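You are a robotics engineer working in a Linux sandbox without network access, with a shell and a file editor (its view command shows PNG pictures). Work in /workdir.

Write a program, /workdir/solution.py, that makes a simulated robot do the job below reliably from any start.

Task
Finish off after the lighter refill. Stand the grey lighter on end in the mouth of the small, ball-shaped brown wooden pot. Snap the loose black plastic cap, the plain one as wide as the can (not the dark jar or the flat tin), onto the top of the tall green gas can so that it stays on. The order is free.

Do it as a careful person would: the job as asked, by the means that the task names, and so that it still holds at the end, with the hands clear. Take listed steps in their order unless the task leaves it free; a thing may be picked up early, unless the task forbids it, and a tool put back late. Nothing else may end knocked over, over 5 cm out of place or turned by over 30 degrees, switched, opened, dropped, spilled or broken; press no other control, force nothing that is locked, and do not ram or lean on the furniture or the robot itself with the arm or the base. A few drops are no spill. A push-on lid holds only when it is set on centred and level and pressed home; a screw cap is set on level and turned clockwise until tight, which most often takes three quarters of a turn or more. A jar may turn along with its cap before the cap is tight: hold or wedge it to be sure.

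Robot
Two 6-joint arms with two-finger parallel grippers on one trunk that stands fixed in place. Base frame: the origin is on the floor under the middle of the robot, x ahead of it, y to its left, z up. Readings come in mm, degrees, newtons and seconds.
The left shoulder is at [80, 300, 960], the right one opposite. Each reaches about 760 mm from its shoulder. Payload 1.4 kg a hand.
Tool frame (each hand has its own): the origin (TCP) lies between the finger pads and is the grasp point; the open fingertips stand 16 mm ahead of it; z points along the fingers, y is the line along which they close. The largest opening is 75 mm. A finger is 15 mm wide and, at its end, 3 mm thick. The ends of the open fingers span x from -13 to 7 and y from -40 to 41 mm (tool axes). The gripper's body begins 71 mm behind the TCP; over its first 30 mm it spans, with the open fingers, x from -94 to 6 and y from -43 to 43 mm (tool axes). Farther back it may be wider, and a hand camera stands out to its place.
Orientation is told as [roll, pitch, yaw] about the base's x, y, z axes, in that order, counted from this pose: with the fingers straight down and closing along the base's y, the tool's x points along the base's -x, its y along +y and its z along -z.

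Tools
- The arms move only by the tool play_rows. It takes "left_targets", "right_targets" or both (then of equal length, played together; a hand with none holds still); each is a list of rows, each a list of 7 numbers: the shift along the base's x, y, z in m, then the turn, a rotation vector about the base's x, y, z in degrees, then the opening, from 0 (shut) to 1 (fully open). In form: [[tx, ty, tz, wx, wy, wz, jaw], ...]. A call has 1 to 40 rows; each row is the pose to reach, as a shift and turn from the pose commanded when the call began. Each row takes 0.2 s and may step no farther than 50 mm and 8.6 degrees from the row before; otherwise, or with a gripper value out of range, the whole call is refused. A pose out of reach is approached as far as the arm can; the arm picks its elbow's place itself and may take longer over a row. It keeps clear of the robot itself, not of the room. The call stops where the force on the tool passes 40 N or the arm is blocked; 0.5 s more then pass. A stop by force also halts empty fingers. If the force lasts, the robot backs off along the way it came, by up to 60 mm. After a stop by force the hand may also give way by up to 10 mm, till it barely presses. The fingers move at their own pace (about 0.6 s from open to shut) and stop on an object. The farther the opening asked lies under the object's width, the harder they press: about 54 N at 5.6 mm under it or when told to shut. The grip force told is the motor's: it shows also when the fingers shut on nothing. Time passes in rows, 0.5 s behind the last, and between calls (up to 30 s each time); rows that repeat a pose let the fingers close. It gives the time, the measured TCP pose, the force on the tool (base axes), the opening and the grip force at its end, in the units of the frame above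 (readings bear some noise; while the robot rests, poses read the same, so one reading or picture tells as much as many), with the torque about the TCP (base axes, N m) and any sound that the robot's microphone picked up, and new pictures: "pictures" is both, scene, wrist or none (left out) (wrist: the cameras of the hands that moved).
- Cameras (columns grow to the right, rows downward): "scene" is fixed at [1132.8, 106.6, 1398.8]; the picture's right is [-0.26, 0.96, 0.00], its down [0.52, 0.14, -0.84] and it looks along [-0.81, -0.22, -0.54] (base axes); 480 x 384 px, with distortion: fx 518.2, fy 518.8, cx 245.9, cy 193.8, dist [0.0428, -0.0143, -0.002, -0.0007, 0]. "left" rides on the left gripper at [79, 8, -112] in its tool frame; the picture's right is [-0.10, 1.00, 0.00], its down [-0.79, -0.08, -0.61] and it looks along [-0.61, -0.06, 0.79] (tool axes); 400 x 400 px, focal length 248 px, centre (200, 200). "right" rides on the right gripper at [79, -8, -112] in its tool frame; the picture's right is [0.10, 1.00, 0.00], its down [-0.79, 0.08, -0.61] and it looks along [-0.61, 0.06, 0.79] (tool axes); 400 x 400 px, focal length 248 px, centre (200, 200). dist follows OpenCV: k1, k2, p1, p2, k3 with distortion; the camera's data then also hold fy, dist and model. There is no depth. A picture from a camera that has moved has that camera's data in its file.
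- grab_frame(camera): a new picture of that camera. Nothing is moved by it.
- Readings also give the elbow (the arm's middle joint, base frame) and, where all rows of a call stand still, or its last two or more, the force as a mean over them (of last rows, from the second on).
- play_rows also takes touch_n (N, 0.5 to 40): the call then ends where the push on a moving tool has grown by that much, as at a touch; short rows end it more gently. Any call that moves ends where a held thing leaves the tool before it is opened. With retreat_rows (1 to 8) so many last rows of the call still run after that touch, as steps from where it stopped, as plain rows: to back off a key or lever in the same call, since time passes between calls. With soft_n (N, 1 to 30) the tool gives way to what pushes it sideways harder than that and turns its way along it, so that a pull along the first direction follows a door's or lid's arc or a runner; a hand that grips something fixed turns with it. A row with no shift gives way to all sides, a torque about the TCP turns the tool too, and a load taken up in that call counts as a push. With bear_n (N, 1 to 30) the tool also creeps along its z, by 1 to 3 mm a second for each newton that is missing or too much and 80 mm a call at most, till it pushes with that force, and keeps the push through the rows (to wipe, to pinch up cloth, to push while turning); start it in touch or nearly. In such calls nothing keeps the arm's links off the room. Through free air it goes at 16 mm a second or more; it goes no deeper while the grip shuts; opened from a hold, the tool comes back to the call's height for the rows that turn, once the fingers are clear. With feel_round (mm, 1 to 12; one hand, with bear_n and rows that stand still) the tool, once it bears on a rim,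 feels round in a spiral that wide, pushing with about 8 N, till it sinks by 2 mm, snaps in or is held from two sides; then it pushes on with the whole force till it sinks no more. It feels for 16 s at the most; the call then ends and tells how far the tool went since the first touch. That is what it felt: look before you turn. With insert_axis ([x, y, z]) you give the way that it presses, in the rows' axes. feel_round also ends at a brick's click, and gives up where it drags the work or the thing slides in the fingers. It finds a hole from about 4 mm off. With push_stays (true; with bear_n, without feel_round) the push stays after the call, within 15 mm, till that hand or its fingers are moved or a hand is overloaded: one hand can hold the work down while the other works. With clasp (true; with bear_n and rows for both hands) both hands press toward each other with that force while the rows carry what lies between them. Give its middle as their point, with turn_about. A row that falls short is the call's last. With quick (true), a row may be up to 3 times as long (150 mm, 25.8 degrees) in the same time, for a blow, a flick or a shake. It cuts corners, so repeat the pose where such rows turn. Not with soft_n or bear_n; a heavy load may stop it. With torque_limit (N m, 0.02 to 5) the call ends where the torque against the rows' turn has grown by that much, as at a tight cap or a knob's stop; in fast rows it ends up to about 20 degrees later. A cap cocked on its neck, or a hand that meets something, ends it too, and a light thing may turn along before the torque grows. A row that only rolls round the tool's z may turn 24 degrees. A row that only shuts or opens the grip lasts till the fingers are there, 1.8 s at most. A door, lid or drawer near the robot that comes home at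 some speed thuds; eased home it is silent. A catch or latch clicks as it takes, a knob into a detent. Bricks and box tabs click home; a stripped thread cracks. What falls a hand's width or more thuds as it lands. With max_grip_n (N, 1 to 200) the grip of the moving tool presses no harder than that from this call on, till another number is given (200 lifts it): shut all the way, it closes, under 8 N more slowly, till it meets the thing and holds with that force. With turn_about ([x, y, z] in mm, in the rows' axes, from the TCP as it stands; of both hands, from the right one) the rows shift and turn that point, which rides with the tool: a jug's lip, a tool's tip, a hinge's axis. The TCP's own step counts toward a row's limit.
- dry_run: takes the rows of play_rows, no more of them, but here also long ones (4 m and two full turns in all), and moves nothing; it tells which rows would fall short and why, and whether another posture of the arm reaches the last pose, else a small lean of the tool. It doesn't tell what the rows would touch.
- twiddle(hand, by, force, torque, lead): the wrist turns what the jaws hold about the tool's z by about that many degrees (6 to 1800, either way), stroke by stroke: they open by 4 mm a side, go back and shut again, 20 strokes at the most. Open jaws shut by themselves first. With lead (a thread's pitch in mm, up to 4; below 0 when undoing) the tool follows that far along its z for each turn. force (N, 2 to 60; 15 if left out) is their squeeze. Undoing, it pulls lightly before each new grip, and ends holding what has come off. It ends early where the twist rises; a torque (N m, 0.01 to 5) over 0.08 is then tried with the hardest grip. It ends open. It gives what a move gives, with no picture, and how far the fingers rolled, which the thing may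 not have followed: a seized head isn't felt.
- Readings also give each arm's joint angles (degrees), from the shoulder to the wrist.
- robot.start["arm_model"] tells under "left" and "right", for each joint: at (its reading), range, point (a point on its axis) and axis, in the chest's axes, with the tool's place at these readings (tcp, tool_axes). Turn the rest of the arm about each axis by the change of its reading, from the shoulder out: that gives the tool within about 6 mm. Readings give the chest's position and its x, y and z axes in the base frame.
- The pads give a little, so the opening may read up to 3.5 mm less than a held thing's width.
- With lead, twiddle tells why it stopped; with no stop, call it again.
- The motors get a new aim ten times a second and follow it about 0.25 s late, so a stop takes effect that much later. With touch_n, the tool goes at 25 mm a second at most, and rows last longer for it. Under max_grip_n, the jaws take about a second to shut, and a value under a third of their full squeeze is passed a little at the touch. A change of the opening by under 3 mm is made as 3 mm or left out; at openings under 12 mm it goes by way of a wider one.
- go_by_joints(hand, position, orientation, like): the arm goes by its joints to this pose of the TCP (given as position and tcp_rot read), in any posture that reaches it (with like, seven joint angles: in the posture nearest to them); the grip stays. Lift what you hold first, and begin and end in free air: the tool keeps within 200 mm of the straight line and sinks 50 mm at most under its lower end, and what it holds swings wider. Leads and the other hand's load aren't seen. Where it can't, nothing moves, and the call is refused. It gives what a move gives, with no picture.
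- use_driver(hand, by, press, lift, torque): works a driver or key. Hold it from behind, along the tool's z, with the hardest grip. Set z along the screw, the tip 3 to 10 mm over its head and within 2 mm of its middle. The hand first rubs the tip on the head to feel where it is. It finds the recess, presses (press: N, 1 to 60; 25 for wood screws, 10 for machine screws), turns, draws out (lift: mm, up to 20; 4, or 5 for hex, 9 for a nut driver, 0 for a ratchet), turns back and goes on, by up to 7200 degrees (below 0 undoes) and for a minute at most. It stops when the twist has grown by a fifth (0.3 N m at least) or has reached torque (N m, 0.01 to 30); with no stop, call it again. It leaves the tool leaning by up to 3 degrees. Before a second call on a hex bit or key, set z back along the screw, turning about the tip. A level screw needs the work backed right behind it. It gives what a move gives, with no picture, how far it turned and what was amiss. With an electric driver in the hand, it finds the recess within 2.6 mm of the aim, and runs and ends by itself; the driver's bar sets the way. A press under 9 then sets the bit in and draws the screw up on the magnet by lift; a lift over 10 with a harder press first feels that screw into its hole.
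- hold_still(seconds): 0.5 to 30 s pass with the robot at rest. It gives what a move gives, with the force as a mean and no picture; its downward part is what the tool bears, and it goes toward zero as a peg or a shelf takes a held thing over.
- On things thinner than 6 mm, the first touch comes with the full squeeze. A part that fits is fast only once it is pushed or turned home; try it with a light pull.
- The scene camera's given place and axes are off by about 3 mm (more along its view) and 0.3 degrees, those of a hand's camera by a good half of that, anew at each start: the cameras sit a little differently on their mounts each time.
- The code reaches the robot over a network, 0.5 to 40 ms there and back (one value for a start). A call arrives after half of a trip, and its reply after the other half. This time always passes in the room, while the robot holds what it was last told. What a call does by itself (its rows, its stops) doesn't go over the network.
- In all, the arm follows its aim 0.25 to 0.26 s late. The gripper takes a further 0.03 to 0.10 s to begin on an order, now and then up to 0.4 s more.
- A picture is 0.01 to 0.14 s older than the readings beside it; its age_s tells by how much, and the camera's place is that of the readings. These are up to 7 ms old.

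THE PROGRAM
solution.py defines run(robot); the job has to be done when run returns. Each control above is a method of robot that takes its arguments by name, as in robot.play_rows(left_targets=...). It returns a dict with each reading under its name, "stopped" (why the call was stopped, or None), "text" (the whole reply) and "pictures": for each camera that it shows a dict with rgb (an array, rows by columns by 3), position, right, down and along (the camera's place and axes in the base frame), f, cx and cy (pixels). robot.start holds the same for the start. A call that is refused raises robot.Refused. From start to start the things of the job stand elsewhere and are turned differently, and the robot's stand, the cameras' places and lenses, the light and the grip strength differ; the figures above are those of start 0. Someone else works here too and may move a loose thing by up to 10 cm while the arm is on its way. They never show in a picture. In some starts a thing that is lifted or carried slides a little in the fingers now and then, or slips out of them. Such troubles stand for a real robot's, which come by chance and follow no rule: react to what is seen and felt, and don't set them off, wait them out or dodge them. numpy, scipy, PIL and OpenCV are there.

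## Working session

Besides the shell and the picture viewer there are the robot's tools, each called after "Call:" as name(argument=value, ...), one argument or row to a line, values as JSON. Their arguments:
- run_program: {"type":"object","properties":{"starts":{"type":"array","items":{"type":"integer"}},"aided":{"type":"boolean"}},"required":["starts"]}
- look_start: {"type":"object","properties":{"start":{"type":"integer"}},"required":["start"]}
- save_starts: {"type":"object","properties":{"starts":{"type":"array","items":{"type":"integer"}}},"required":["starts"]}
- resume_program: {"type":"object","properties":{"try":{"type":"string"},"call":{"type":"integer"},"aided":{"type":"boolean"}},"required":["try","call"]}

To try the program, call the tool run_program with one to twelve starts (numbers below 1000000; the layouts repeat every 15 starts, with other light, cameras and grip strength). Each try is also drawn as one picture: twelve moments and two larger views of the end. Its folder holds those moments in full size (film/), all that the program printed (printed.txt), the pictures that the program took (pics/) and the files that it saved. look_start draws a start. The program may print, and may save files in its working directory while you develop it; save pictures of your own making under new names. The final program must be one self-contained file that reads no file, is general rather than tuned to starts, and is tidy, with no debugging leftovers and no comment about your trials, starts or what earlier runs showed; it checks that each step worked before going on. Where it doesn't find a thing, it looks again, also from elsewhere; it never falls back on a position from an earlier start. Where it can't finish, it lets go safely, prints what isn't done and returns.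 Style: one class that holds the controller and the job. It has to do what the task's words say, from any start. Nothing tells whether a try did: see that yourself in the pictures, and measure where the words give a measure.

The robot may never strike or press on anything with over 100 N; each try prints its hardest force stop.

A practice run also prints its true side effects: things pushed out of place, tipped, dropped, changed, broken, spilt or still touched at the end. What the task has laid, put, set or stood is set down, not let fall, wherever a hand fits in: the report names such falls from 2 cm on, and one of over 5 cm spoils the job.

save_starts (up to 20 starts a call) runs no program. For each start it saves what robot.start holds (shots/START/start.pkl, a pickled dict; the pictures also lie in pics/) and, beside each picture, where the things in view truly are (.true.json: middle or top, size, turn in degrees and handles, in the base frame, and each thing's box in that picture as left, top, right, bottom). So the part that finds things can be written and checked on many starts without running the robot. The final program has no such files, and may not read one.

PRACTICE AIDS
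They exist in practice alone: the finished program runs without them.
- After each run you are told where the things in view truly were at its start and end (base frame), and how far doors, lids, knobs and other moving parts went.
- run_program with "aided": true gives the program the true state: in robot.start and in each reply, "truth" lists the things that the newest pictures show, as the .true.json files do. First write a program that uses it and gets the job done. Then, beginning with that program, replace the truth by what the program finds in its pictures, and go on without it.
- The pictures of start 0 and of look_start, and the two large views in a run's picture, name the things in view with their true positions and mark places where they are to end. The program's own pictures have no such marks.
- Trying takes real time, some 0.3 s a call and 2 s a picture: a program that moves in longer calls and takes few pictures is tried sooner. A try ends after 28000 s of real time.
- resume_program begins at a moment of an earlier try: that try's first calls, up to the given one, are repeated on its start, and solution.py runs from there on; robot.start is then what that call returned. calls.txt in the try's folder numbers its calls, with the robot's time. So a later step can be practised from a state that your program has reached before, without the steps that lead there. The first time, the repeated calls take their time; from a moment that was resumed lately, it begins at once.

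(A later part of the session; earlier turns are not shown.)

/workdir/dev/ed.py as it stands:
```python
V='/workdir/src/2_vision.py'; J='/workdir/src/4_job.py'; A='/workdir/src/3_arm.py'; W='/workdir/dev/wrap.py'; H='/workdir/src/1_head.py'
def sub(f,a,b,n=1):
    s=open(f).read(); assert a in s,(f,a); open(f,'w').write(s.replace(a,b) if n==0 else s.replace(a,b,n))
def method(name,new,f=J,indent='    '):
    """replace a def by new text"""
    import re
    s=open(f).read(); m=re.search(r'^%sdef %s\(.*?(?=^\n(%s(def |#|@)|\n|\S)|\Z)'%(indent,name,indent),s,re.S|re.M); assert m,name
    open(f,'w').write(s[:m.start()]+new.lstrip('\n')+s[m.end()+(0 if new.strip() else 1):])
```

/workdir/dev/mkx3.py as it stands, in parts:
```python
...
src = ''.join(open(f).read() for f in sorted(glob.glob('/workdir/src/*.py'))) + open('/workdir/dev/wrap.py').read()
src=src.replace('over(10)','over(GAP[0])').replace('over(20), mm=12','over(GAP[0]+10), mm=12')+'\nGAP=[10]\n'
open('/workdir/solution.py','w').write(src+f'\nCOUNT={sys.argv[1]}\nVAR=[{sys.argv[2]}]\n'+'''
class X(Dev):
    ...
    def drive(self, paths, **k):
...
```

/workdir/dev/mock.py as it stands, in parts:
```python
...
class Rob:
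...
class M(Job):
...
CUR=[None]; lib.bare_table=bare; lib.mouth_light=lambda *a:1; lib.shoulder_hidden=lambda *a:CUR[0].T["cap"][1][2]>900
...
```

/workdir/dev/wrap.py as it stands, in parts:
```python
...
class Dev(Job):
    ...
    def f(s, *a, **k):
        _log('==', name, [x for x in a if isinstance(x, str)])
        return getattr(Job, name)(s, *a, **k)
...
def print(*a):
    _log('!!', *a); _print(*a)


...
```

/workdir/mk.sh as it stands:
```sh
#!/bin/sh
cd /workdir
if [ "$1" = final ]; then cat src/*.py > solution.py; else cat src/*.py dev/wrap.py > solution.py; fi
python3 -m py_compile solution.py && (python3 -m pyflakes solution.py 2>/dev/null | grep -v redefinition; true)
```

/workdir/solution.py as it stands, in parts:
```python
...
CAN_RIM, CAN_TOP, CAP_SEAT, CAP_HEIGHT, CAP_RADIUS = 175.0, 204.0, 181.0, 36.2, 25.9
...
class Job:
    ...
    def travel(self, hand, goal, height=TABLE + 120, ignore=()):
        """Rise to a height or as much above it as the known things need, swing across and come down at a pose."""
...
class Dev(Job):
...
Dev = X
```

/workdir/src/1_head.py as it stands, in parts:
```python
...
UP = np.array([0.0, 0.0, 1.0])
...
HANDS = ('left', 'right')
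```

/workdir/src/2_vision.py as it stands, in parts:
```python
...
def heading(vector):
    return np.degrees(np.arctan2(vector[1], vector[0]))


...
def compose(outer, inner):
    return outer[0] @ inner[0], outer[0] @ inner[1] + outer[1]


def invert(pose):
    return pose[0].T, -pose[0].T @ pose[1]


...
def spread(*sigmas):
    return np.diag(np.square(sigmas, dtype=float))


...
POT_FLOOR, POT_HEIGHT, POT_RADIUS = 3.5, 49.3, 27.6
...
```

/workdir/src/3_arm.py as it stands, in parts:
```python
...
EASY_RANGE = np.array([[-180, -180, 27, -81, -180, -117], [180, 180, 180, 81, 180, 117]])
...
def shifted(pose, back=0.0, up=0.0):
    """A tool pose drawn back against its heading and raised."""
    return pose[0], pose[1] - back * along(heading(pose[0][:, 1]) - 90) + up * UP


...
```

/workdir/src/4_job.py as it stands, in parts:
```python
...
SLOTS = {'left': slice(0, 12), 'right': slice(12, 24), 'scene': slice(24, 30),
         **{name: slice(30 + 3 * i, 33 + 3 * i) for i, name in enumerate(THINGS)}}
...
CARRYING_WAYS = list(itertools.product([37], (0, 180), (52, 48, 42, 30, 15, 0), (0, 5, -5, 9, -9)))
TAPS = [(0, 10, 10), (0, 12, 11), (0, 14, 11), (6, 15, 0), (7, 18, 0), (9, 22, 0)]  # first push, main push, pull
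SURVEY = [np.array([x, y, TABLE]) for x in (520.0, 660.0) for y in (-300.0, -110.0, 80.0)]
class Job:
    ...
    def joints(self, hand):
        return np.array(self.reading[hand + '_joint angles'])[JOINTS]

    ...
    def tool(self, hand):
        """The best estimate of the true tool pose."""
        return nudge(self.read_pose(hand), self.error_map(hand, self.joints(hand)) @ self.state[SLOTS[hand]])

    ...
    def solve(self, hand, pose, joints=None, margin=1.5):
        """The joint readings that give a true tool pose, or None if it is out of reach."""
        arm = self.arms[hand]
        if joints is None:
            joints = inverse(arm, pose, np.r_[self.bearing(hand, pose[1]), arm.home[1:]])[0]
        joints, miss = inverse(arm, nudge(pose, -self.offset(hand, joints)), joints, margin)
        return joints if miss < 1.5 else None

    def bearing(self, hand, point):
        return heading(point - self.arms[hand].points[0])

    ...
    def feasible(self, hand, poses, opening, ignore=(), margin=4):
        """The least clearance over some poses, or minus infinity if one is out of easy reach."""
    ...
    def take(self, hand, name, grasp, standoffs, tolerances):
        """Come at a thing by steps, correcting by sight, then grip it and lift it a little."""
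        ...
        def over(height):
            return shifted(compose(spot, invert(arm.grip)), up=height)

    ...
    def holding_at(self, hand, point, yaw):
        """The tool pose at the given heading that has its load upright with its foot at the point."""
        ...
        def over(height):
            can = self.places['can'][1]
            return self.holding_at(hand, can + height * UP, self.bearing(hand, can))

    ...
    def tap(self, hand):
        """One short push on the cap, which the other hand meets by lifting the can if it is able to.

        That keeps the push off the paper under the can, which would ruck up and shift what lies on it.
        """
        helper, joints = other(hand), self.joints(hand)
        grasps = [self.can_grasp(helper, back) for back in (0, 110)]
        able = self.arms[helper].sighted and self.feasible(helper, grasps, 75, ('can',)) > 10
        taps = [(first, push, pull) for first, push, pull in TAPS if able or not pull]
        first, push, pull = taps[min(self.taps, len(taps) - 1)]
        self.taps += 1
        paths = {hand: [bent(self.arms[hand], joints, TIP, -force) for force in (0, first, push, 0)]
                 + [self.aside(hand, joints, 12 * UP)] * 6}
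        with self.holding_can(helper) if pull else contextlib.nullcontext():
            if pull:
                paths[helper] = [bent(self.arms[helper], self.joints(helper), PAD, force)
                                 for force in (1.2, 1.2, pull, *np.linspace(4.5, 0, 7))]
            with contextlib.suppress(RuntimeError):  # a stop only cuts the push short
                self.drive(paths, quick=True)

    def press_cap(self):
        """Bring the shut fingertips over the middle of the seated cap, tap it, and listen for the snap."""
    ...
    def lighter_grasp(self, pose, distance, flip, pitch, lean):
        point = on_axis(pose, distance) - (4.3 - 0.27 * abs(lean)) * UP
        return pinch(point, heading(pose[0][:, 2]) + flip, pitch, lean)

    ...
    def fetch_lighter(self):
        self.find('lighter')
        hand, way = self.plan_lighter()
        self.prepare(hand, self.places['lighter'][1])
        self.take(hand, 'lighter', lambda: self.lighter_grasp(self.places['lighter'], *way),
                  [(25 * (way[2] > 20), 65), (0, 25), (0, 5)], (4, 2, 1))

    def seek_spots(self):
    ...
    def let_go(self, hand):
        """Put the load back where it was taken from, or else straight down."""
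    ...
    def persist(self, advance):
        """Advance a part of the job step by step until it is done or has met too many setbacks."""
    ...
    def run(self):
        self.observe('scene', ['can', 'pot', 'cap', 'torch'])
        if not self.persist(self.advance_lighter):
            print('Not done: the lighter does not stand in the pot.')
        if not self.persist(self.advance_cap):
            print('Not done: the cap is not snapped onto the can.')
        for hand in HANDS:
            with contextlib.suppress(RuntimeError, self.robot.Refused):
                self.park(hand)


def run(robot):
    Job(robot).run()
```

Call:
run_program(
  starts=[203967,989226,490318],
  aided=true,
)

```text
start 203967: the program ran to its end; ended at 413 s after 280 calls; force stops 0; side effects: none; picture: runs/062_start203967/film.png
truly, at the start (base frame, mm): pocket lighter middle [478.0, 45.0, 768.0], turned -85.0 degrees; small wooden pot middle [710.0, -154.0, 784.0], turned 13.0 degrees; butane can middle [499.0, 113.0, 857.0], turned -75.0 degrees; square file middle [433.0, 267.0, 763.0], turned -65.0 degrees; mechanical pencil middle [499.0, 219.0, 764.0], turned -48.0 degrees; steel micro spatula middle [465.0, 155.0, 762.0], turned 6.0 degrees; stubby screwdriver middle [562.0, 221.0, 770.0], turned 14.0 degrees; ballpoint pen middle [566.0, 215.0, 765.0], turned -94.0 degrees; clipper lever middle [604.0, 291.0, 767.0], turned to -0.0 degrees (shut 0.0, open 360.0); nail clipper middle [605.0, 293.0, 765.0], turned -109.0 degrees; brass spacer middle [618.0, 331.0, 764.0], turned 16.0 degrees; thick filling nozzle middle [450.0, 78.0, 767.0], turned 0.0 degrees; chewing gum pack middle [617.0, 234.0, 764.0], turned -39.0 degrees;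 splitter lead middle [580.0, 142.0, 764.0]; splitter lead middle [588.0, 138.0, 764.0]; splitter socket middle [552.0, 97.0, 765.0], turned 82.0 degrees
truly, at the end (base frame, mm): pocket lighter middle [478.0, 45.0, 768.0], turned -85.0 degrees; small wooden pot middle [710.0, -154.0, 784.0], turned 13.0 degrees; butane can middle [519.0, 126.0, 857.0], turned -80.0 degrees; can cap middle [519.0, 126.0, 959.0], turned 17.0 degrees; paper tissue strip middle [480.0, 26.0, 762.0], its own corners [[427.0, -143.0, 760.0], [523.0, -143.0, 760.0], [544.0, 192.0, 778.0], [441.0, 179.0, 763.0]], 100% lying open; push pin middle [488.0, 4.0, 765.0], turned 76.0 degrees; steel micro spatula middle [465.0, 156.0, 762.0], turned 9.0 degrees; splitter socket middle [552.0, 97.0, 765.0], turned 82.0 degrees; splitter socket middle [565.0, 95.0, 765.0], turned 88.0 degrees; wrapped plaster middle [569.0, 40.0, 760.0], its own corners [[546.0, -1.0, 760.0], [611.0, 59.0, 760.0], [611.0, 59.0, 760.0], [531.0, 23.0, 761.0]], 100% lying open; thin gold ring middle [583.0, 118.0, 762.0], turned 19.0 degrees; splitter lead middle [580.0, 142.0, 764.0]; splitter lead middle [588.0, 138.0, 764.0]; gold cluster ring middle [599.0, 108.0, 763.0], turned 53.0 degrees; mechanical pencil middle [499.0, 219.0, 764.0], turned -48.0 degrees; gold signet ring middle [618.0, 109.0, 763.0], turned -91.0 degrees
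truly, parts that move: clipper lever turns from 0 (shut) to 360 (open) degrees: -0 at the start, -0 to -0 on the way, -0 at the end; valve stem slides from 0 (shut) to 2 (open) mm: -0 at the start, -0 to -0 on the way, -0 at the end; torch button slides from 0 (shut) to 2 (open) mm: -0 at the start, -0 to -0 on the way, -0 at the end; gas lever slides from 0 (shut) to 3 (open) mm: -0 at the start, -0 to -0 on the way, -0 at the end
!2 g14 R-0 0/0 0/1 0/1; 2 g14 R-0 0/1 0/0 0/0; 2 g14 R-0 0/0 0/2 0/0; 2 g14 R-1 0/0 0/0 0/0; 2 g14 R0 0/0 0/2 0/0; 2 g14 R-0 0/1 1/0 1/2; 2 g14 R46 0/1 5/13 2/1; 2 g14 R-0 0/0 1/1 1/0; 2 g14 R-0 1/1 0/1 0/1; 2 g14 R-0 0/1 1/1 1/1 nozzle [450.0, 78.0, 767.0]
t 412.3 calls 280 pics 89 cpu 45

start 989226: the program ran to its end; ended at 395 s after 269 calls; force stops 0; side effects: none; picture: runs/062_start989226/film.png
truly, at the start (base frame, mm): pocket lighter middle [478.0, 45.0, 768.0], turned -85.0 degrees; small wooden pot middle [681.0, -198.0, 784.0], turned 80.0 degrees; butane can middle [499.0, 113.0, 857.0], turned -75.0 degrees; square file middle [433.0, 267.0, 763.0], turned -65.0 degrees; mechanical pencil middle [499.0, 219.0, 764.0], turned -48.0 degrees; steel micro spatula middle [465.0, 155.0, 762.0], turned 6.0 degrees; stubby screwdriver middle [562.0, 221.0, 770.0], turned 14.0 degrees; ballpoint pen middle [566.0, 215.0, 765.0], turned -94.0 degrees; clipper lever middle [604.0, 291.0, 767.0], turned to -0.0 degrees (shut 0.0, open 360.0); nail clipper middle [605.0, 293.0, 765.0], turned -109.0 degrees; brass spacer middle [618.0, 331.0, 764.0], turned 16.0 degrees; thick filling nozzle middle [450.0, 78.0, 767.0], turned 0.0 degrees; chewing gum pack middle [617.0, 234.0, 764.0], turned -39.0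 degrees; splitter lead middle [580.0, 142.0, 764.0]; splitter lead middle [588.0, 138.0, 764.0]; splitter socket middle [552.0, 97.0, 765.0], turned 82.0 degrees
truly, at the end (base frame, mm): pocket lighter middle [478.0, 46.0, 768.0], turned -85.0 degrees; small wooden pot middle [681.0, -198.0, 784.0], turned 80.0 degrees; butane can middle [513.0, 135.0, 857.0], turned -78.0 degrees; can cap middle [515.0, 134.0, 959.0], turned 17.0 degrees; thick filling nozzle middle [450.0, 79.0, 767.0], turned -8.0 degrees; paper tissue strip middle [479.0, 26.0, 764.0], its own corners [[427.0, -142.0, 760.0], [523.0, -142.0, 760.0], [535.0, 195.0, 775.0], [438.0, 169.0, 781.0]], 99% lying open; push pin middle [488.0, 7.0, 765.0], turned 87.0 degrees; steel micro spatula middle [464.0, 158.0, 762.0], turned 12.0 degrees; splitter socket middle [552.0, 97.0, 765.0], turned 82.0 degrees; wrapped plaster middle [569.0, 40.0, 760.0], its own corners [[546.0, -1.0, 760.0], [611.0, 59.0, 760.0], [611.0, 59.0, 760.0], [531.0, 23.0, 761.0]], 100% lying open; splitter socket middle [565.0, 95.0, 765.0], turned 88.0 degrees; thin gold ring middle [583.0, 118.0, 762.0], turned 19.0 degrees; splitter lead middle [580.0, 142.0, 764.0]; mechanical pencil middle [499.0, 219.0, 764.0], turned -48.0 degrees; splitter lead middle [588.0, 138.0, 764.0]; gold cluster ring middle [599.0, 108.0, 763.0], turned 53.0 degrees
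truly, parts that move: clipper lever turns from 0 (shut) to 360 (open) degrees: -0 at the start, -0 to -0 on the way, -0 at the end; valve stem slides from 0 (shut) to 2 (open) mm: -0 at the start, -0 to -0 on the way, -0 at the end; torch button slides from 0 (shut) to 2 (open) mm: -0 at the start, -0 to -0 on the way, -0 at the end; gas lever slides from 0 (shut) to 3 (open) mm: -0 at the start, -0 to -0 on the way, -0 at the end
!2 g14 R0 0/0 1/2 0/1; 2 g14 R-0 0/1 1/1 1/1; 2 g14 R-0 1/0 13/2 1/0; 2 g14 R-0 1/1 1/1 2/2; 2 g14 R-1 1/3 2/3 1/2; 2 g14 R-0 0/0 1/2 0/0; 2 g14 R33 0/0 10/6 3/1; 2 g14 R47 0/1 5/8 1/3; - the can is not where it was ; - the can is not where it was  nozzle [450.0, 79.0, 767.0]
t 393.9 calls 269 pics 91 cpu 48

start 490318: the program ran to its end; ended at 477 s after 315 calls; force stops 0; side effects: none; picture: runs/062_start490318/film.png
truly, at the start (base frame, mm): pocket lighter middle [528.0, 95.0, 768.0], turned -85.0 degrees; small wooden pot middle [636.0, -224.0, 784.0], turned 173.0 degrees; butane can middle [549.0, 163.0, 857.0], turned -75.0 degrees; square file middle [483.0, 317.0, 763.0], turned -65.0 degrees; mechanical pencil middle [549.0, 269.0, 764.0], turned -48.0 degrees; stubby screwdriver middle [612.0, 271.0, 770.0], turned 14.0 degrees; thick filling nozzle middle [500.0, 128.0, 767.0], turned 0.0 degrees; ballpoint pen middle [616.0, 265.0, 765.0], turned -94.0 degrees; paper tissue strip middle [530.0, 76.0, 761.0], its own corners [[477.0, -93.0, 760.0], [573.0, -93.0, 760.0], [595.0, 245.0, 771.0], [491.0, 229.0, 763.0]], 100% lying open; splitter lead middle [630.0, 192.0, 764.0]; splitter socket middle [602.0, 147.0, 765.0], turned 82.0 degrees; clipper lever middle [654.0, 341.0, 767.0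], turned to -0.0 degrees (shut 0.0, open 360.0); nail clipper middle [655.0, 343.0, 765.0], turned -109.0 degrees; splitter lead middle [638.0, 188.0, 764.0]; splitter socket middle [615.0, 145.0, 765.0], turned 88.0 degrees; chewing gum pack middle [667.0, 284.0, 764.0], turned -39.0 degrees
truly, at the end (base frame, mm): pocket lighter middle [528.0, 96.0, 768.0], turned -85.0 degrees; small wooden pot middle [636.0, -224.0, 784.0], turned 173.0 degrees; butane can middle [574.0, 185.0, 857.0], turned -81.0 degrees; can cap middle [576.0, 184.0, 959.0], turned 5.0 degrees; paper tissue strip middle [530.0, 76.0, 762.0], its own corners [[479.0, -93.0, 760.0], [574.0, -92.0, 760.0], [593.0, 241.0, 777.0], [491.0, 229.0, 768.0]], 100% lying open; push pin middle [538.0, 55.0, 765.0], turned 76.0 degrees; steel micro spatula middle [514.0, 206.0, 762.0], turned 10.0 degrees; splitter socket middle [602.0, 147.0, 765.0], turned 82.0 degrees; splitter socket middle [615.0, 145.0, 765.0], turned 88.0 degrees; wrapped plaster middle [619.0, 90.0, 760.0], its own corners [[596.0, 49.0, 760.0], [661.0, 109.0, 760.0], [661.0, 109.0, 760.0], [581.0, 73.0, 761.0]], 100% lying open; thin gold ring middle [633.0, 168.0, 762.0], turned 19.0 degrees; splitter lead middle [630.0, 192.0, 764.0]; splitter lead middle [638.0, 188.0, 764.0]; gold cluster ring middle [649.0, 158.0, 763.0], turned 53.0 degrees; mechanical pencil middle [549.0, 269.0, 764.0], turned -48.0 degrees; gold signet ring middle [668.0, 159.0, 763.0], turned -91.0 degrees
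truly, parts that move: clipper lever turns from 0 (shut) to 360 (open) degrees: -0 at the start, -0 to -0 on the way, -0 at the end; torch button slides from 0 (shut) to 2 (open) mm: -0 at the start, -0 to -0 on the way, -0 at the end; valve stem slides from 0 (shut) to 2 (open) mm: -0 at the start, -0 to -0 on the way, -0 at the end
!2 g14 R0 0/1 0/0 0/1; 2 g14 R39 0/0 4/13 1/1; 2 g14 R0 1/1 1/1 1/1; 2 g14 R-0 1/1 1/1 1/1; 2 g14 R0 0/1 0/3 0/0; 2 g14 R-0 0/0 2/2 1/3; 2 g14 R-0 1/0 1/1 1/1; 2 g14 R-0 1/1 1/1 0/0; 2 g14 R0 1/1 1/1 1/2; 2 g14 R-0 1/1 1/0 1/2 nozzle [500.0, 129.0, 767.0]
t 476.1 calls 315 pics 106 cpu 52
```

```bash
cd /workdir; tail -32 runs/062_start989226/log.txt | cut -c1-190
```

```text
== check_cap
   [247 left] track can ok merit 0.64 m 0.64 sh 0.95 sur 2.5 tw [1.5, 1.5, -0.1] at [494.3, 127.6, 869.0] err [-18.7, -7.4] true [513.0, 135.0, 857.0] tilt 1
   ONCAN True merit 0.69
#248 t=367.1 play_rows left n=3 {'max_grip_n': 200} [481.7, 140.5, 1025.0] [-1.3, -24.2, -20.9] w 0.0 F [-0.4, -0.5, 1.4]   | miss [0.0, 0.0, 0.0]
#249 t=370.3 play_rows left n=13  [512.5, 132.6, 1026.3] [-1.2, -24.3, -20.6] w 0.0 F [-7.6, 2.7, -3.7]   | miss [0.7, 1.4, 1.2]
   [250 left] track can ok merit 0.65 m 0.65 sh 0.77 sur 2.8 tw [3.1, 3.9, 2.4] at [494.9, 127.6, 869.0] err [-18.1, -7.4] true [513.0, 135.0, 857.0] tilt 1
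#251 t=372.8 play_rows left n=8  [510.5, 131.4, 1018.3] [-1.5, -24.3, -23.0] w 0.0 F [0.0, -0.1, 0.1]   | miss [-1.6, 0.5, 2.0]
== settle ['left']
   [252 left] track can ok merit 0.68 m 0.68 sh 0.77 sur 1.8 tw [0.8, 1.7, 1.3] at [495.5, 127.9, 869.0] err [-17.5, -7.1] true [513.0, 135.0, 857.0] tilt 1
#253 t=374.4 play_rows left n=3  [511.4, 132.5, 1016.0] [-1.7, -24.1, -22.8] w 0.0 F [-7.1, 1.6, -2.7]   | miss [-1.7, 0.7, -0.7]
   [254 left] track can ok merit 0.67 m 0.67 sh 0.77 sur 1.1 tw [-0.2, 0.7, 0.4] at [495.5, 128.0, 869.0] err [-17.5, -7.0] true [513.0, 135.0, 857.0] tilt 1
== tap ['left']
#255 t=376.2 play_rows right n=4  [411.2, 49.0, 890.4] [-2.7, -79.7, 46.7] w 75.1 F [-1.3, -0.9, 2.3]   | miss [0.8, 1.0, 0.6]
   [256 right] track can ok merit 0.62 m 0.63 sh 0.95 sur 3.6 tw [11.6, 6.7, -1.2] at [495.6, 127.7, 869.0] err [-17.4, -7.3] true [513.0, 135.0, 857.0] tilt 1
#257 t=379.4 play_rows right n=11  [454.0, 89.1, 886.8] [-2.0, -79.3, 45.2] w 75.1 F [-1.9, -3.7, 1.6]   | miss [-0.4, -0.8, 0.4]
   [258 right] track can NO merit 0.41 m 0.41 sh 0.76 sur 2.6 tw [0.7, 4.7, -4.7] at [495.5, 128.0, 869.0] err [-17.5, -7.0] true [513.0, 135.0, 857.0] tilt 1
   [258 right] search can ok merit 0.76 m 0.76 sh 0.53 sur 0.9 tw [1.5, 3.0, -0.0] at [471.3, 110.9, 869.0] err [-41.7, -24.1] true [513.0, 135.0, 857.0] tilt 1
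#259 t=382.7 hold_still right n=0 {'seconds': 2} [454.1, 89.2, 886.9] [-1.9, -79.4, 45.2] w 75.1 F [-2.7, -3.2, 1.5]  
   [260 right] track can ok merit 0.75 m 0.75 sh 0.53 sur 3.2 tw [-22.2, -15.2, 0.7] at [477.7, 115.6, 869.0] err [-35.3, -19.4] true [513.0, 135.0, 857.0] tilt 1
#261 t=386.2 play_rows right n=13  [410.0, 43.4, 889.6] [-1.5, -80.0, 44.9] w 75.1 F [1.6, 2.4, -0.6]   | miss [1.0, -1.9, -1.4]
== press_cap []
== find ['can']
#263 t=388.8 play_rows left n=9  [467.4, 126.7, 1026.8] [-2.0, -24.0, -25.7] w 0.0 F [5.9, -1.4, 2.6]   | miss [0.4, -3.6, -0.5]
#264 t=390.4 play_rows left n=3 {'max_grip_n': 200} [467.0, 126.7, 1026.5] [-2.0, -23.9, -25.8] w 75.1 F [3.6, -0.8, 1.1]   | miss [-0.2, 0.5, 0.2]
== check_cap
   [265 left] track can NO merit 0.38 m 0.69 sh 0.92 sur 6.1 tw [19.2, 17.4, 6.6] at [477.7, 115.6, 869.0] err [-35.3, -19.4] true [513.0, 135.0, 857.0] tilt 1
   [265 left] search can ok merit 0.70 m 0.70 sh 0.92 sur 1.7 tw [2.2, -0.1, -5.2] at [502.3, 131.9, 869.0] err [-10.7, -3.1] true [513.0, 135.0, 857.0] tilt 1
#266 t=393.9 hold_still right n=0 {'seconds': 2} [409.9, 43.4, 889.7] [-1.5, -80.0, 44.9] w 75.1 F [1.4, 1.4, -1.0]  
   [267 left] track can ok merit 0.63 m 0.68 sh 0.92 sur 3.9 tw [23.4, 20.8, 8.9] at [496.1, 131.7, 869.0] err [-16.9, -3.3] true [513.0, 135.0, 857.0] tilt 1
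   ONCAN True merit 0.42
   [269 scene] track can ok merit 0.73 m 0.90 sh 1.00 sur 4.6 tw [10.3, 11.7, -6.8] at [507.0, 137.8, 869.0] err [-6.0, 2.8] true [513.0, 135.0, 857.0] tilt 1
   [269 scene] track pot ok merit 0.95 m 0.95 sh 1.00 sur 1.2 tw [-1.7, 1.7, -6.6] at [680.6, -199.7, 785.0] err [-0.4, -1.7] true [681.0, -198.0, 784.0] tilt 0
```

```bash
cd /workdir; python3 - <<'E'
import sys; sys.path.insert(0,'dev')
from ed import *
sub(J,"TAPS = [(0, 10, 10), (0, 12, 11), (0, 14, 11),","TAPS = [(0, 6, 8), (0, 9, 10), (0, 12, 11),")
sub(J,"over(20), mm=12","over(24), mm=12")
sub(J,"over(10)","over(14)",0)
sub(J,"""                self.drive(paths, quick=True)
""","""                self.drive(paths, quick=True)
        self.covariance[SLOTS['can'], SLOTS['can']] += spread(2, 6, 6)  # the can may have come down elsewhere
""")
E
./mk.sh; mkdir -p keep/src_063; cp src/* keep/src_063/; cd dev; OMP_NUM_THREADS=1 python3 mock.py 15 2; echo "mock done"; OMP_NUM_THREADS=1 python3 mock.py 30 3 any | cut -c1-230; python3 - <<'E'
import random
random.seed(63)
print([random.randrange(1000,66000)*15+l for l in (0,2,4,5,10,12,14)])
E
```

```text
mock done
15 ok lighter->[575.  34.]  can [549. 113.] pot [ 569. -249.] rows 665 calls 64 cpu 6 (2, 'pot') ['Setback: the way to the cap is blocked.']
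16 FAIL pot->[ 502. -328.]  can [499. 113.] pot [ 502. -328.] rows 516 calls 48 cpu 8 (7, 'pot') ['Setback: the right arm cannot reach.', 'Setback: the right arm cannot reach.', 'Setback: the right arm cannot reach.']
24 FAIL lighter->[564.  52.]  can [499. 113.] pot [ 572. -202.] rows 413 calls 39 cpu 18 (25, 'torch') ['Setback: the lighter is out of reach.', 'Setback: the lighter is out of reach.', 'Setback: the lighter is out of reach.']
[452580, 451697, 304099, 929705, 909010, 263652, 491099]
```

```bash
cd /workdir/dev; cat > mk3.py <<'E'
from mock import *
import mock
i,seed=int(sys.argv[1]),int(sys.argv[2]); move=sys.argv[3] if len(sys.argv)>3 else 'any'
R=CUR[0]=Rob(i%15,np.random.default_rng(i+1000*seed),move); j=M(R); seen=set()
print(R.note,'lighter heading',heading(R.T['lighter'][0][:,2]).round(), {k:v[1][:2].round().tolist() for k,v in R.T.items()})
def pr(*a):
    t=[f'{f.name}:{f.lineno}' for f in traceback.extract_tb(sys.exc_info()[2])] if sys.exc_info()[2] else ''
    if str((a,t)) not in seen: print(*a,t,{h:j.joints(h).round().tolist() for h in HANDS},j.tool('right')[1].round())
    seen.add(str((a,t)))
lib.print=pr
j.run()
E
OMP_NUM_THREADS=1 python3 mk3.py 16 3;  OMP_NUM_THREADS=1 python3 mk3.py 24 3
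```

```text
pot->[ 502. -328.] lighter heading 5.0 {'can': [499.0, 113.0], 'pot': [502.0, -328.0], 'cap': [600.0, -50.0], 'torch': [665.0, 17.0], 'lighter': [438.0, 42.0]}
Setback: the right arm cannot reach. ['persist:807', 'advance_lighter:783', 'fetch_lighter:699', 'take:443', 'travel:195'] {'left': [0.0, 27.0, 93.0, 60.0, 90.0, -0.0], 'right': [-5.0, 58.0, 54.0, 77.0, 42.0, -106.0]} [ 534. -245.  831.]
Not done: the lighter does not stand in the pot.  {'left': [0.0, 27.0, 93.0, 60.0, 90.0, -0.0], 'right': [-5.0, 58.0, 54.0, 77.0, 42.0, -106.0]} [ 534. -245.  831.]
lighter->[564.  52.] lighter heading -13.0 {'can': [499.0, 113.0], 'pot': [572.0, -202.0], 'cap': [600.0, -50.0], 'torch': [665.0, 17.0], 'lighter': [525.0, 60.0]}
Setback: the lighter is out of reach. ['persist:807', 'advance_lighter:783', 'fetch_lighter:697', 'plan_lighter:693'] {'left': [0.0, 27.0, 93.0, 60.0, 90.0, -0.0], 'right': [3.0, 23.0, 73.0, 75.0, 93.0, 1.0]} [ 432. -276.  994.]
Not done: the lighter does not stand in the pot.  {'left': [0.0, 27.0, 93.0, 60.0, 90.0, -0.0], 'right': [3.0, 23.0, 74.0, 75.0, 93.0, 0.0]} [ 431. -276.  994.]
```

```bash
cd /workdir; python3 - <<'E'
import sys; sys.path.insert(0,'dev')
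from ed import *
sub(J,"[(25 * (way[2] > 20), 65), (0, 25), (0, 5)]","[(25, 65) if way[2] > 20 else (0, 50), (0, 25), (0, 5)]")
E
./mk.sh; cd dev; time OMP_NUM_THREADS=1 python3 mock.py 120 3 any | grep -E "FAIL|ONEHAND|\(-[0-9]" | sed -E 's/rows [0-9]+ calls [0-9]+ cpu [0-9]+//; s/Setback: //g' | cut -c1-190
```

```text
24 FAIL lighter->[564.  52.]  can [499. 113.] pot [ 572. -202.]  (25, 'torch') ['the lighter is out of reach.', 'the lighter is out of reach.', 'the lighter is out of reach.']
31 FAIL lighter->[543.  44.]  can [499. 113.] pot [ 586. -285.]  (14, 'can') ['the lighter is out of reach.', 'the lighter is out of reach.', 'the lighter is out of reach.']
40 FAIL lighter->[569. 114.]  can [499. 163.] pot [ 570. -241.]  (25, 'torch') ['the lighter is out of reach.', 'the lighter is out of reach.', 'the lighter is out of reach.']
43 FAIL cap->[684. -79.] ONEHAND can [549. 163.] pot [ 636. -224.]  (3, 'pot') ['the cap is out of reach.', 'the cap is out of reach.', 'the cap is out of reach.']
50 FAIL lighter->[528.  -8.]  can [499. 113.] pot [ 723. -156.]  (17, 'can') ['the right arm cannot reach.', 'the right arm cannot reach.', 'the right arm cannot reach.']
55 FAIL lighter->[552. 111.]  can [499. 163.] pot [ 570. -241.]  (25, 'torch') ['the lighter is out of reach.', 'the lighter is out of reach.', 'the lighter is out of reach.']
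88 FAIL cap->[686. -41.] ONEHAND can [549. 163.] pot [ 636. -224.]  (3, 'pot') ['the cap is out of reach.', 'the cap is out of reach.', 'the cap is out of reach.']
103 FAIL cap->[728. -39.] ONEHAND can [549. 163.] pot [ 636. -224.]  (3, 'pot') ['the cap is out of reach.', 'the cap is out of reach.', 'the cap is out of reach.']
104 ok pot->[ 636. -197.]  can [499.  63.] pot [ 636. -197.]  (-1, 'can') []
117 FAIL lighter->[525.  31.]  can [499. 113.] pot [ 710. -154.]  (19, 'can') ['the lighter is out of reach.', 'the lighter is out of reach.', 'the lighter is out of reach.']
real	5m12.291s
user	10m5.535s
sys	0m0.238s
```

```bash
cd /workdir; python3 - <<'E'
import sys; sys.path.insert(0,'dev')
from ed import *
sub(J,"""        if not self.persist(self.advance_lighter):
            print('Not done: the lighter does not stand in the pot.')
        if not self.persist(self.advance_cap):
            print('Not done: the cap is not snapped onto the can.')
""","""        potted = self.persist(self.advance_lighter)
        if not self.persist(self.advance_cap):
            print('Not done: the cap is not snapped onto the can.')
        if not potted and not self.persist(self.advance_lighter):  # the loose cap may have been in the way
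            print('Not done: the lighter does not stand in the pot.')
""")
E
./mk.sh; cd dev; for i in 50 24 31 40 55 117; do OMP_NUM_THREADS=1 python3 mk3.py $i 3 | cut -c1-230; done
```

```text
lighter->[528.  -8.] lighter heading -65.0 {'can': [499.0, 113.0], 'pot': [723.0, -156.0], 'cap': [600.0, -50.0], 'torch': [665.0, 17.0], 'lighter': [511.0, 28.0]}
Setback: the right arm cannot reach. ['persist:807', 'advance_lighter:783', 'fetch_lighter:699', 'take:443', 'travel:195'] {'left': [-0.0, 27.0, 93.0, 59.0, 89.0, -0.0], 'right': [3.0, 22.0, 74.0, 74.0, 87.0, 2.0]} [ 430. -276.  9
Not done: the lighter does not stand in the pot.  {'left': [7.0, 7.0, 101.0, 67.0, 90.0, 3.0], 'right': [3.0, 23.0, 72.0, 75.0, 87.0, 2.0]} [ 431. -276.  995.]
lighter->[564.  52.] lighter heading -13.0 {'can': [499.0, 113.0], 'pot': [572.0, -202.0], 'cap': [600.0, -50.0], 'torch': [665.0, 17.0], 'lighter': [525.0, 60.0]}
Setback: the lighter is out of reach. ['persist:807', 'advance_lighter:783', 'fetch_lighter:697', 'plan_lighter:693'] {'left': [0.0, 27.0, 93.0, 60.0, 90.0, -0.0], 'right': [3.0, 23.0, 73.0, 75.0, 93.0, 1.0]} [ 432. -276.  994.]
Not done: the lighter does not stand in the pot.  {'left': [8.0, 4.0, 105.0, 61.0, 91.0, 7.0], 'right': [3.0, 23.0, 73.0, 75.0, 93.0, 0.0]} [ 431. -276.  994.]
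lighter->[543.  44.] lighter heading -16.0 {'can': [499.0, 113.0], 'pot': [586.0, -285.0], 'cap': [600.0, -50.0], 'torch': [665.0, 17.0], 'lighter': [505.0, 56.0]}
Setback: the lighter is out of reach. ['persist:807', 'advance_lighter:783', 'fetch_lighter:697', 'plan_lighter:693'] {'left': [0.0, 27.0, 93.0, 60.0, 90.0, -0.0], 'right': [5.0, 20.0, 76.0, 70.0, 87.0, -3.0]} [ 433. -274.  996.]
Not done: the lighter does not stand in the pot.  {'left': [10.0, 5.0, 105.0, 63.0, 93.0, 7.0], 'right': [4.0, 19.0, 79.0, 69.0, 87.0, -4.0]} [ 431. -276.  995.]
lighter->[569. 114.] lighter heading 10.0 {'can': [499.0, 163.0], 'pot': [570.0, -241.0], 'cap': [600.0, 0.0], 'torch': [665.0, 67.0], 'lighter': [530.0, 107.0]}
Setback: the lighter is out of reach. ['persist:807', 'advance_lighter:783', 'fetch_lighter:697', 'plan_lighter:693'] {'left': [0.0, 27.0, 93.0, 60.0, 90.0, -0.0], 'right': [4.0, 23.0, 74.0, 74.0, 90.0, -2.0]} [ 433. -274.  994.]
Not done: the lighter does not stand in the pot.  {'left': [6.0, 5.0, 106.0, 60.0, 89.0, 6.0], 'right': [4.0, 22.0, 76.0, 73.0, 89.0, -4.0]} [ 431. -276.  994.]
lighter->[552. 111.] lighter heading -46.0 {'can': [499.0, 163.0], 'pot': [570.0, -241.0], 'cap': [600.0, 0.0], 'torch': [665.0, 67.0], 'lighter': [524.0, 140.0]}
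Setback: the lighter is out of reach. ['persist:807', 'advance_lighter:783', 'fetch_lighter:697', 'plan_lighter:693'] {'left': [0.0, 27.0, 93.0, 60.0, 90.0, -0.0], 'right': [4.0, 19.0, 76.0, 73.0, 90.0, -1.0]} [ 433. -275.  995.]
Not done: the lighter does not stand in the pot.  {'left': [6.0, 3.0, 106.0, 62.0, 89.0, 6.0], 'right': [4.0, 19.0, 75.0, 73.0, 90.0, -1.0]} [ 431. -276.  995.]
lighter->[525.  31.] lighter heading -36.0 {'can': [499.0, 113.0], 'pot': [710.0, -154.0], 'cap': [600.0, -50.0], 'torch': [665.0, 17.0], 'lighter': [493.0, 54.0]}
Setback: the lighter is out of reach. ['persist:807', 'advance_lighter:783', 'fetch_lighter:697', 'plan_lighter:693'] {'left': [-0.0, 27.0, 93.0, 60.0, 90.0, -0.0], 'right': [4.0, 21.0, 76.0, 70.0, 89.0, -0.0]} [ 432. -275.  995.]
Not done: the lighter does not stand in the pot.  {'left': [7.0, 7.0, 101.0, 68.0, 88.0, 4.0], 'right': [3.0, 19.0, 79.0, 68.0, 89.0, -1.0]} [ 431. -276.  995.]
```

```bash
cd /workdir; python3 - <<'E'
import sys; sys.path.insert(0,'dev')
from ed import *
sub(J,"""        self.take(hand, 'lighter', lambda: self.lighter_grasp(self.places['lighter'], *way),
                  [(25, 65) if way[2] > 20 else (0, 50), (0, 25), (0, 5)], (4, 2, 1))
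""","""
        def grasp():
            return self.lighter_grasp(self.places['lighter'], *way)

        from_behind = way[2] > 20 and self.solve(hand, shifted(grasp(), 25, 65)) is not None
        self.take(hand, 'lighter', grasp, [(25, 65) if from_behind else (0, 50), (0, 25), (0, 5)], (4, 2, 1))
""")
E
./mk.sh; cp src/* keep/src_063/; cd dev; for i in 50 16; do OMP_NUM_THREADS=1 python3 mk3.py $i 3 | cut -c1-230; done; OMP_NUM_THREADS=1 python3 mock.py 30 4; echo mock done
```

```text
lighter->[528.  -8.] lighter heading -65.0 {'can': [499.0, 113.0], 'pot': [723.0, -156.0], 'cap': [600.0, -50.0], 'torch': [665.0, 17.0], 'lighter': [511.0, 28.0]}
Setback: the pot is out of reach. ['persist:811', 'advance_lighter:780', 'stand_lighter:755'] {'left': [-0.0, 27.0, 93.0, 59.0, 89.0, -0.0], 'right': [21.0, 72.0, 38.0, 67.0, 38.0, -93.0]} [526. -11. 808.]
Not done: the lighter does not stand in the pot.  {'left': [7.0, 7.0, 101.0, 67.0, 90.0, 3.0], 'right': [18.0, 76.0, 25.0, 80.0, 35.0, -98.0]} [534. -27. 829.]
pot->[ 502. -328.] lighter heading 5.0 {'can': [499.0, 113.0], 'pot': [502.0, -328.0], 'cap': [600.0, -50.0], 'torch': [665.0, 17.0], 'lighter': [438.0, 42.0]}

mock done
```

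```bash
cd /workdir/dev; cat > mk4.py <<'E'
from mock import *
for lay in (5,12,6,1,11,14):
  for seed in (1,2):
    R=CUR[0]=Rob(lay,np.random.default_rng(seed),None); j=M(R); j.state[12:18]=R.off['right']
    for hand,arm in j.arms.items(): arm.limits=np.clip(arm.range,*(EASY_RANGE-j.state[SLOTS[hand]][:6]))
    j.places={k:v for k,v in R.T.items() if k!='lighter'}; pot=j.places['pot'][1]; arm=j.arms['right']; arm.load='lighter'; out=[]
    for lean in (0,5,-5):
        s=''
        for pitch in range(-46,0,4):
            L=R.T['lighter']; arm.grip=compose(invert(j.lighter_grasp(L,51.5,0,pitch,lean)),L); best=-np.inf
            for swing in (0,15,-15,30,-30,45,-45):
                yaw=j.bearing('right',pot)+swing
                best=max(best,j.feasible('right',[shifted(j.holding_at('right',pot+z*UP,yaw),b) for z,b in ((POT_FLOOR+2,0),(65,0),(65,50))],40,('pot',),3))
            s+='+' if best>=0 else '.'
        out.append(s)
    print(lay,pot[:2],out)
E
OMP_NUM_THREADS=1 python3 mk4.py
```

```text
5 [ 723. -156.] ['..++++++....', '..++++++....', '..++++++....']
5 [ 723. -156.] ['..++++++....', '..++++++....', '..++++++....']
12 [ 710. -154.] ['.+++++++....', '.+++++++....', '.+++++++....']
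12 [ 710. -154.] ['.+++++++....', '.+++++++....', '.+++++++....']
6 [ 681. -198.] ['++++++++....', '++++++++....', '++++++++....']
6 [ 681. -198.] ['++++++++....', '++++++++....', '++++++++....']
1 [ 586. -285.] ['++++++++....', '++++++++....', '++++++++....']
1 [ 586. -285.] ['++++++++....', '++++++++....', '++++++++....']
11 [ 546. -257.] ['++++++++....', '++++++++....', '++++++++....']
11 [ 546. -257.] ['++++++++....', '++++++++....', '++++++++....']
14 [ 590. -236.] ['++++++++....', '++++++++....', '++++++++....']
14 [ 590. -236.] ['++++++++....', '++++++++....', '++++++++....']
```

```bash
cd /workdir; python3 - <<'E'
import sys; sys.path.insert(0,'dev')
from ed import *
method('persist','''
    def persist(self, advance):
        """Advance a part of the job step by step. After three setbacks, put down what is held and begin afresh."""
        for _ in range(3):
            setbacks = 0
            for _ in range(12):
                try:
                    if advance():
                        return True
                except (RuntimeError, self.robot.Refused) as trouble:
                    print(f'Setback: {trouble}.')
                    setbacks += 1
                    if setbacks == 3:
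                        break
            for hand in HANDS:
                self.let_go(hand)
        return False
''')
E
./mk.sh; cp src/* keep/src_063/; tail -42 src/4_job.py; cat dev/mkf.py
```

```text
        with contextlib.suppress(RuntimeError, self.robot.Refused):
            if arm.load:
                self.set_down(hand, arm.origin)
        with contextlib.suppress(RuntimeError, self.robot.Refused):
            if arm.load:
                axes, foot = compose(self.tool(hand), arm.grip)
                self.withdraw(hand, 0, TABLE - (SHAPES[arm.load][0].points @ axes.T + foot)[:, 2].min())
        with contextlib.suppress(RuntimeError, self.robot.Refused):
            if arm.load:
                self.release(hand, 75)

    def persist(self, advance):
        """Advance a part of the job step by step. After three setbacks, put down what is held and begin afresh."""
        for _ in range(3):
            setbacks = 0
            for _ in range(12):
                try:
                    if advance():
                        return True
                except (RuntimeError, self.robot.Refused) as trouble:
                    print(f'Setback: {trouble}.')
                    setbacks += 1
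                    if setbacks == 3:
                        break
            for hand in HANDS:
                self.let_go(hand)
        return False

    def run(self):
        self.observe('scene', ['can', 'pot', 'cap', 'torch'])
        potted = self.persist(self.advance_lighter)
        if not self.persist(self.advance_cap):
            print('Not done: the cap is not snapped onto the can.')
        if not potted and not self.persist(self.advance_lighter):  # the loose cap may have been in the way
            print('Not done: the lighter does not stand in the pot.')
        for hand in HANDS:
            with contextlib.suppress(RuntimeError, self.robot.Refused):
                self.park(hand)


def run(robot):
    Job(robot).run()
"""mkf.py "{start: [fault, ...]}" : build solution.py with injected faults"""
import sys,pickle,glob
F=eval(sys.argv[1]); T=[(pickle.load(open(f'/workdir/shots/{s}/start.pkl','rb'))['pictures']['scene']['position'].tolist(),F.get(s,[])) for s in range(15)]
open('/workdir/solution.py','w').write(''.join(open(f).read() for f in sorted(glob.glob('/workdir/src/*.py')))+open('/workdir/dev/wrap.py').read()+f'\n_FAULTS={T}\n'+open('/workdir/dev/fault.py').read())
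```

```bash
cd /workdir; cat dev/fault.py
```

```text
# ---- dev fault injection (aided runs only). _FAULTS is put in front by mkf.py
_STAGE = dict(name=None, seen={}, n=0)
def _stage(name):
    g = getattr(Dev, name)
    def f(s, *a, **k):
        _STAGE['seen'][name] = _STAGE['seen'].get(name, 0) + 1
        _STAGE.update(name=name + str(_STAGE['seen'][name]), n=0)
        return g(s, *a, **k)
    setattr(Dev, name, f)
for _n in 'fetch_cap seat_cap press_cap fetch_lighter lay_lighter stand_lighter'.split(): _stage(_n)
_JOB = [None]
_init = Dev.__init__
def _init2(s, robot):
    _JOB[0] = s; _init(s, robot)
    key = np.array(robot.start['pictures']['scene']['position'])
    s.faults = list(min(_FAULTS, key=lambda f: np.linalg.norm(key - f[0]))[1])
Dev.__init__ = _init2
def _play(s, **k):
    play = _Rob.__getattr__(s, 'play_rows'); job = _JOB[0]
    h = 'left' if 'left_targets' in k else 'right'; key = h + '_targets'; rows = k[key]; arm = job.arms[h]
    if arm.load or not _STAGE['name'] or not _STAGE['name'].startswith('fetch') or any(f[0] == 'shift' for f in job.faults): _STAGE['n'] += 1
    for f in list(job.faults):
        if f[1] == _STAGE['name'] and f[2] == _STAGE['n']:
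            job.faults.remove(f); _log('!! FAULT', f)
            if f[0] == 'drop':
                o = play(**{key: rows[:max(1, int(len(rows) * f[3]))]})
                play(**{key: [[0] * 6 + [min(1, (o[h + '_grip_width'] + 10) / 75)]] * 3})
                o = dict(play(**{key: [[0] * 7] * 2})); o['stopped'] = 'the held thing left the tool'
                return o
            if f[0] == 'slide':
                m = on_axis(arm.seat, 0); R = turn([0, f[3][0], 0])
                arm.grip = arm.seat = R @ arm.seat[0], PAD + R @ (m - PAD) + [f[3][1], 0, f[3][2]]
            if f[0] == 'shift':
                job.places[f[3]] = nudge(job.places[f[3]], np.r_[0, 0, f[4][2], f[4][0], f[4][1], 0])
    return play(**k)
_Rob.play_rows = _play
```

```bash
cd /workdir; ./mk.sh; cat >> solution.py <<'E'

_N = dict(stand=0, seat=0)
_stand, _seat = Dev.stand_lighter, Dev.seat_cap
def _f(s, hand):
    _N['stand'] += 1
    if _N['stand'] <= 3: raise RuntimeError('injected stand')
    return _stand(s, hand)
def _g(s, hand):
    _N['seat'] += 1
    if _N['seat'] <= 3:
        can = s.places['can'][1]; goal = s.holding_at(hand, can + (CAN_TOP + 22) * UP, s.bearing(hand, can)); s.capped = True
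        s.travel(hand, goal, goal[1][2]); raise RuntimeError('injected seat')
    return _seat(s, hand)
Dev.stand_lighter, Dev.seat_cap = _f, _g
E
python3 -m py_compile solution.py; cd dev; OMP_NUM_THREADS=1 python3 mock.py 15 5; echo mock done
```

```text
mock done
```

Call:
run_program(
  starts=[240759],
  aided=true,
)

```text
start 240759: the program ran to its end; ended at 265 s after 148 calls; force stops 0; side effects: none; picture: runs/063_start240759/film.png
truly, at the start (base frame, mm): pocket lighter middle [478.0, 45.0, 768.0], turned -85.0 degrees; small wooden pot middle [572.0, -202.0, 784.0], turned -33.0 degrees; butane can middle [499.0, 113.0, 857.0], turned -75.0 degrees; square file middle [433.0, 267.0, 763.0], turned -65.0 degrees; mechanical pencil middle [499.0, 219.0, 764.0], turned -48.0 degrees; steel micro spatula middle [465.0, 155.0, 762.0], turned 6.0 degrees; stubby screwdriver middle [562.0, 221.0, 770.0], turned 14.0 degrees; ballpoint pen middle [566.0, 215.0, 765.0], turned -94.0 degrees; clipper lever middle [604.0, 291.0, 767.0], turned to -0.0 degrees (shut 0.0, open 360.0); nail clipper middle [605.0, 293.0, 765.0], turned -109.0 degrees; brass spacer middle [618.0, 331.0, 764.0], turned 16.0 degrees; thick filling nozzle middle [450.0, 78.0, 767.0], turned 0.0 degrees; chewing gum pack middle [617.0, 234.0, 764.0], turned -39.0 degrees; splitter lead middle [580.0, 142.0, 764.0]; splitter lead middle [588.0, 138.0, 764.0]; splitter socket middle [552.0, 97.0, 765.0], turned 82.0 degrees
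truly, at the end (base frame, mm): pocket lighter middle [571.0, -200.0, 804.0], turned -67.0 degrees; small wooden pot middle [572.0, -202.0, 784.0], turned -33.0 degrees; butane can middle [501.0, 112.0, 857.0], turned -76.0 degrees; can cap middle [501.0, 112.0, 959.0], turned -8.0 degrees; square file middle [433.0, 267.0, 763.0], turned -65.0 degrees; steel micro spatula middle [465.0, 155.0, 762.0], turned 6.0 degrees; mechanical pencil middle [499.0, 219.0, 764.0], turned -48.0 degrees; spark wheel middle [572.0, -202.0, 843.0], turned to 0.0 degrees (shut 0.0, open 360.0); stubby screwdriver middle [562.0, 221.0, 770.0], turned 14.0 degrees; ballpoint pen middle [566.0, 215.0, 765.0], turned -94.0 degrees; clipper lever middle [604.0, 291.0, 767.0], turned to -0.0 degrees (shut 0.0, open 360.0); splitter lead middle [580.0, 142.0, 764.0]; splitter socket middle [552.0, 97.0, 765.0], turned 82.0 degrees; nail clipper middle [605.0, 293.0, 765.0], turned -109.0 degrees; paper tissue strip middle [480.0, 25.0, 761.0], its own corners [[427.0, -143.0, 760.0], [522.0, -144.0, 760.0], [546.0, 195.0, 771.0], [442.0, 179.0, 763.0]], 100% lying open; splitter lead middle [588.0, 138.0, 764.0]
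truly, parts that move: clipper lever turns from 0 (shut) to 360 (open) degrees: -0 at the start, -0 to -0 on the way, -0 at the end; spark wheel turns from 0 (shut) to 360 (open) degrees: 0 at the start, 0 to 0 on the way, 0 at the end; gas lever slides from 0 (shut) to 3 (open) mm: -0 at the start, -0 to -0 on the way, -0 at the end; torch button slides from 0 (shut) to 2 (open) mm: -0 at the start, -0 to -0 on the way, -0 at the end; valve stem slides from 0 (shut) to 2 (open) mm: -0 at the start, -0 to -0 on the way, -0 at the end; upper ear cup turns from 0 (shut) to 60 (open) degrees: -0 at the start, -0 to -0 on the way, -0 at the end
Setback: injected stand.
Setback: injected stand.
Setback: injected stand.
Setback: injected seat.
Setback: injected seat.
Setback: injected seat.
Setback: the cap is not on the can.
t 264.8 calls 148 pics 57 cpu 30
```

```bash
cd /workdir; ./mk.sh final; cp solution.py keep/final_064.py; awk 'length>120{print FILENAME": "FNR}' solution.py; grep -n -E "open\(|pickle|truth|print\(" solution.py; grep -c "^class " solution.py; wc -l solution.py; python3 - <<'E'
import random,glob
used={int(d.split('start')[1].split('_')[0]) for d in glob.glob('/workdir/runs/*start*')}
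random.seed(64)
s=[random.randrange(1000,66000)*15+l for l in (0,2,4,5,9,10,12,13,14,1,7,11)]
print(s,[n for n in s if n in used])
E
```

```text
1349:                    print(f'Setback: {trouble}.')
1361:            print('Not done: the cap is not snapped onto the can.')
1363:            print('Not done: the lighter does not stand in the pot.')
1
1370 solution.py
[483075, 137732, 634534, 617585, 412104, 542065, 919422, 690223, 31574, 215056, 985867, 279101] []
```

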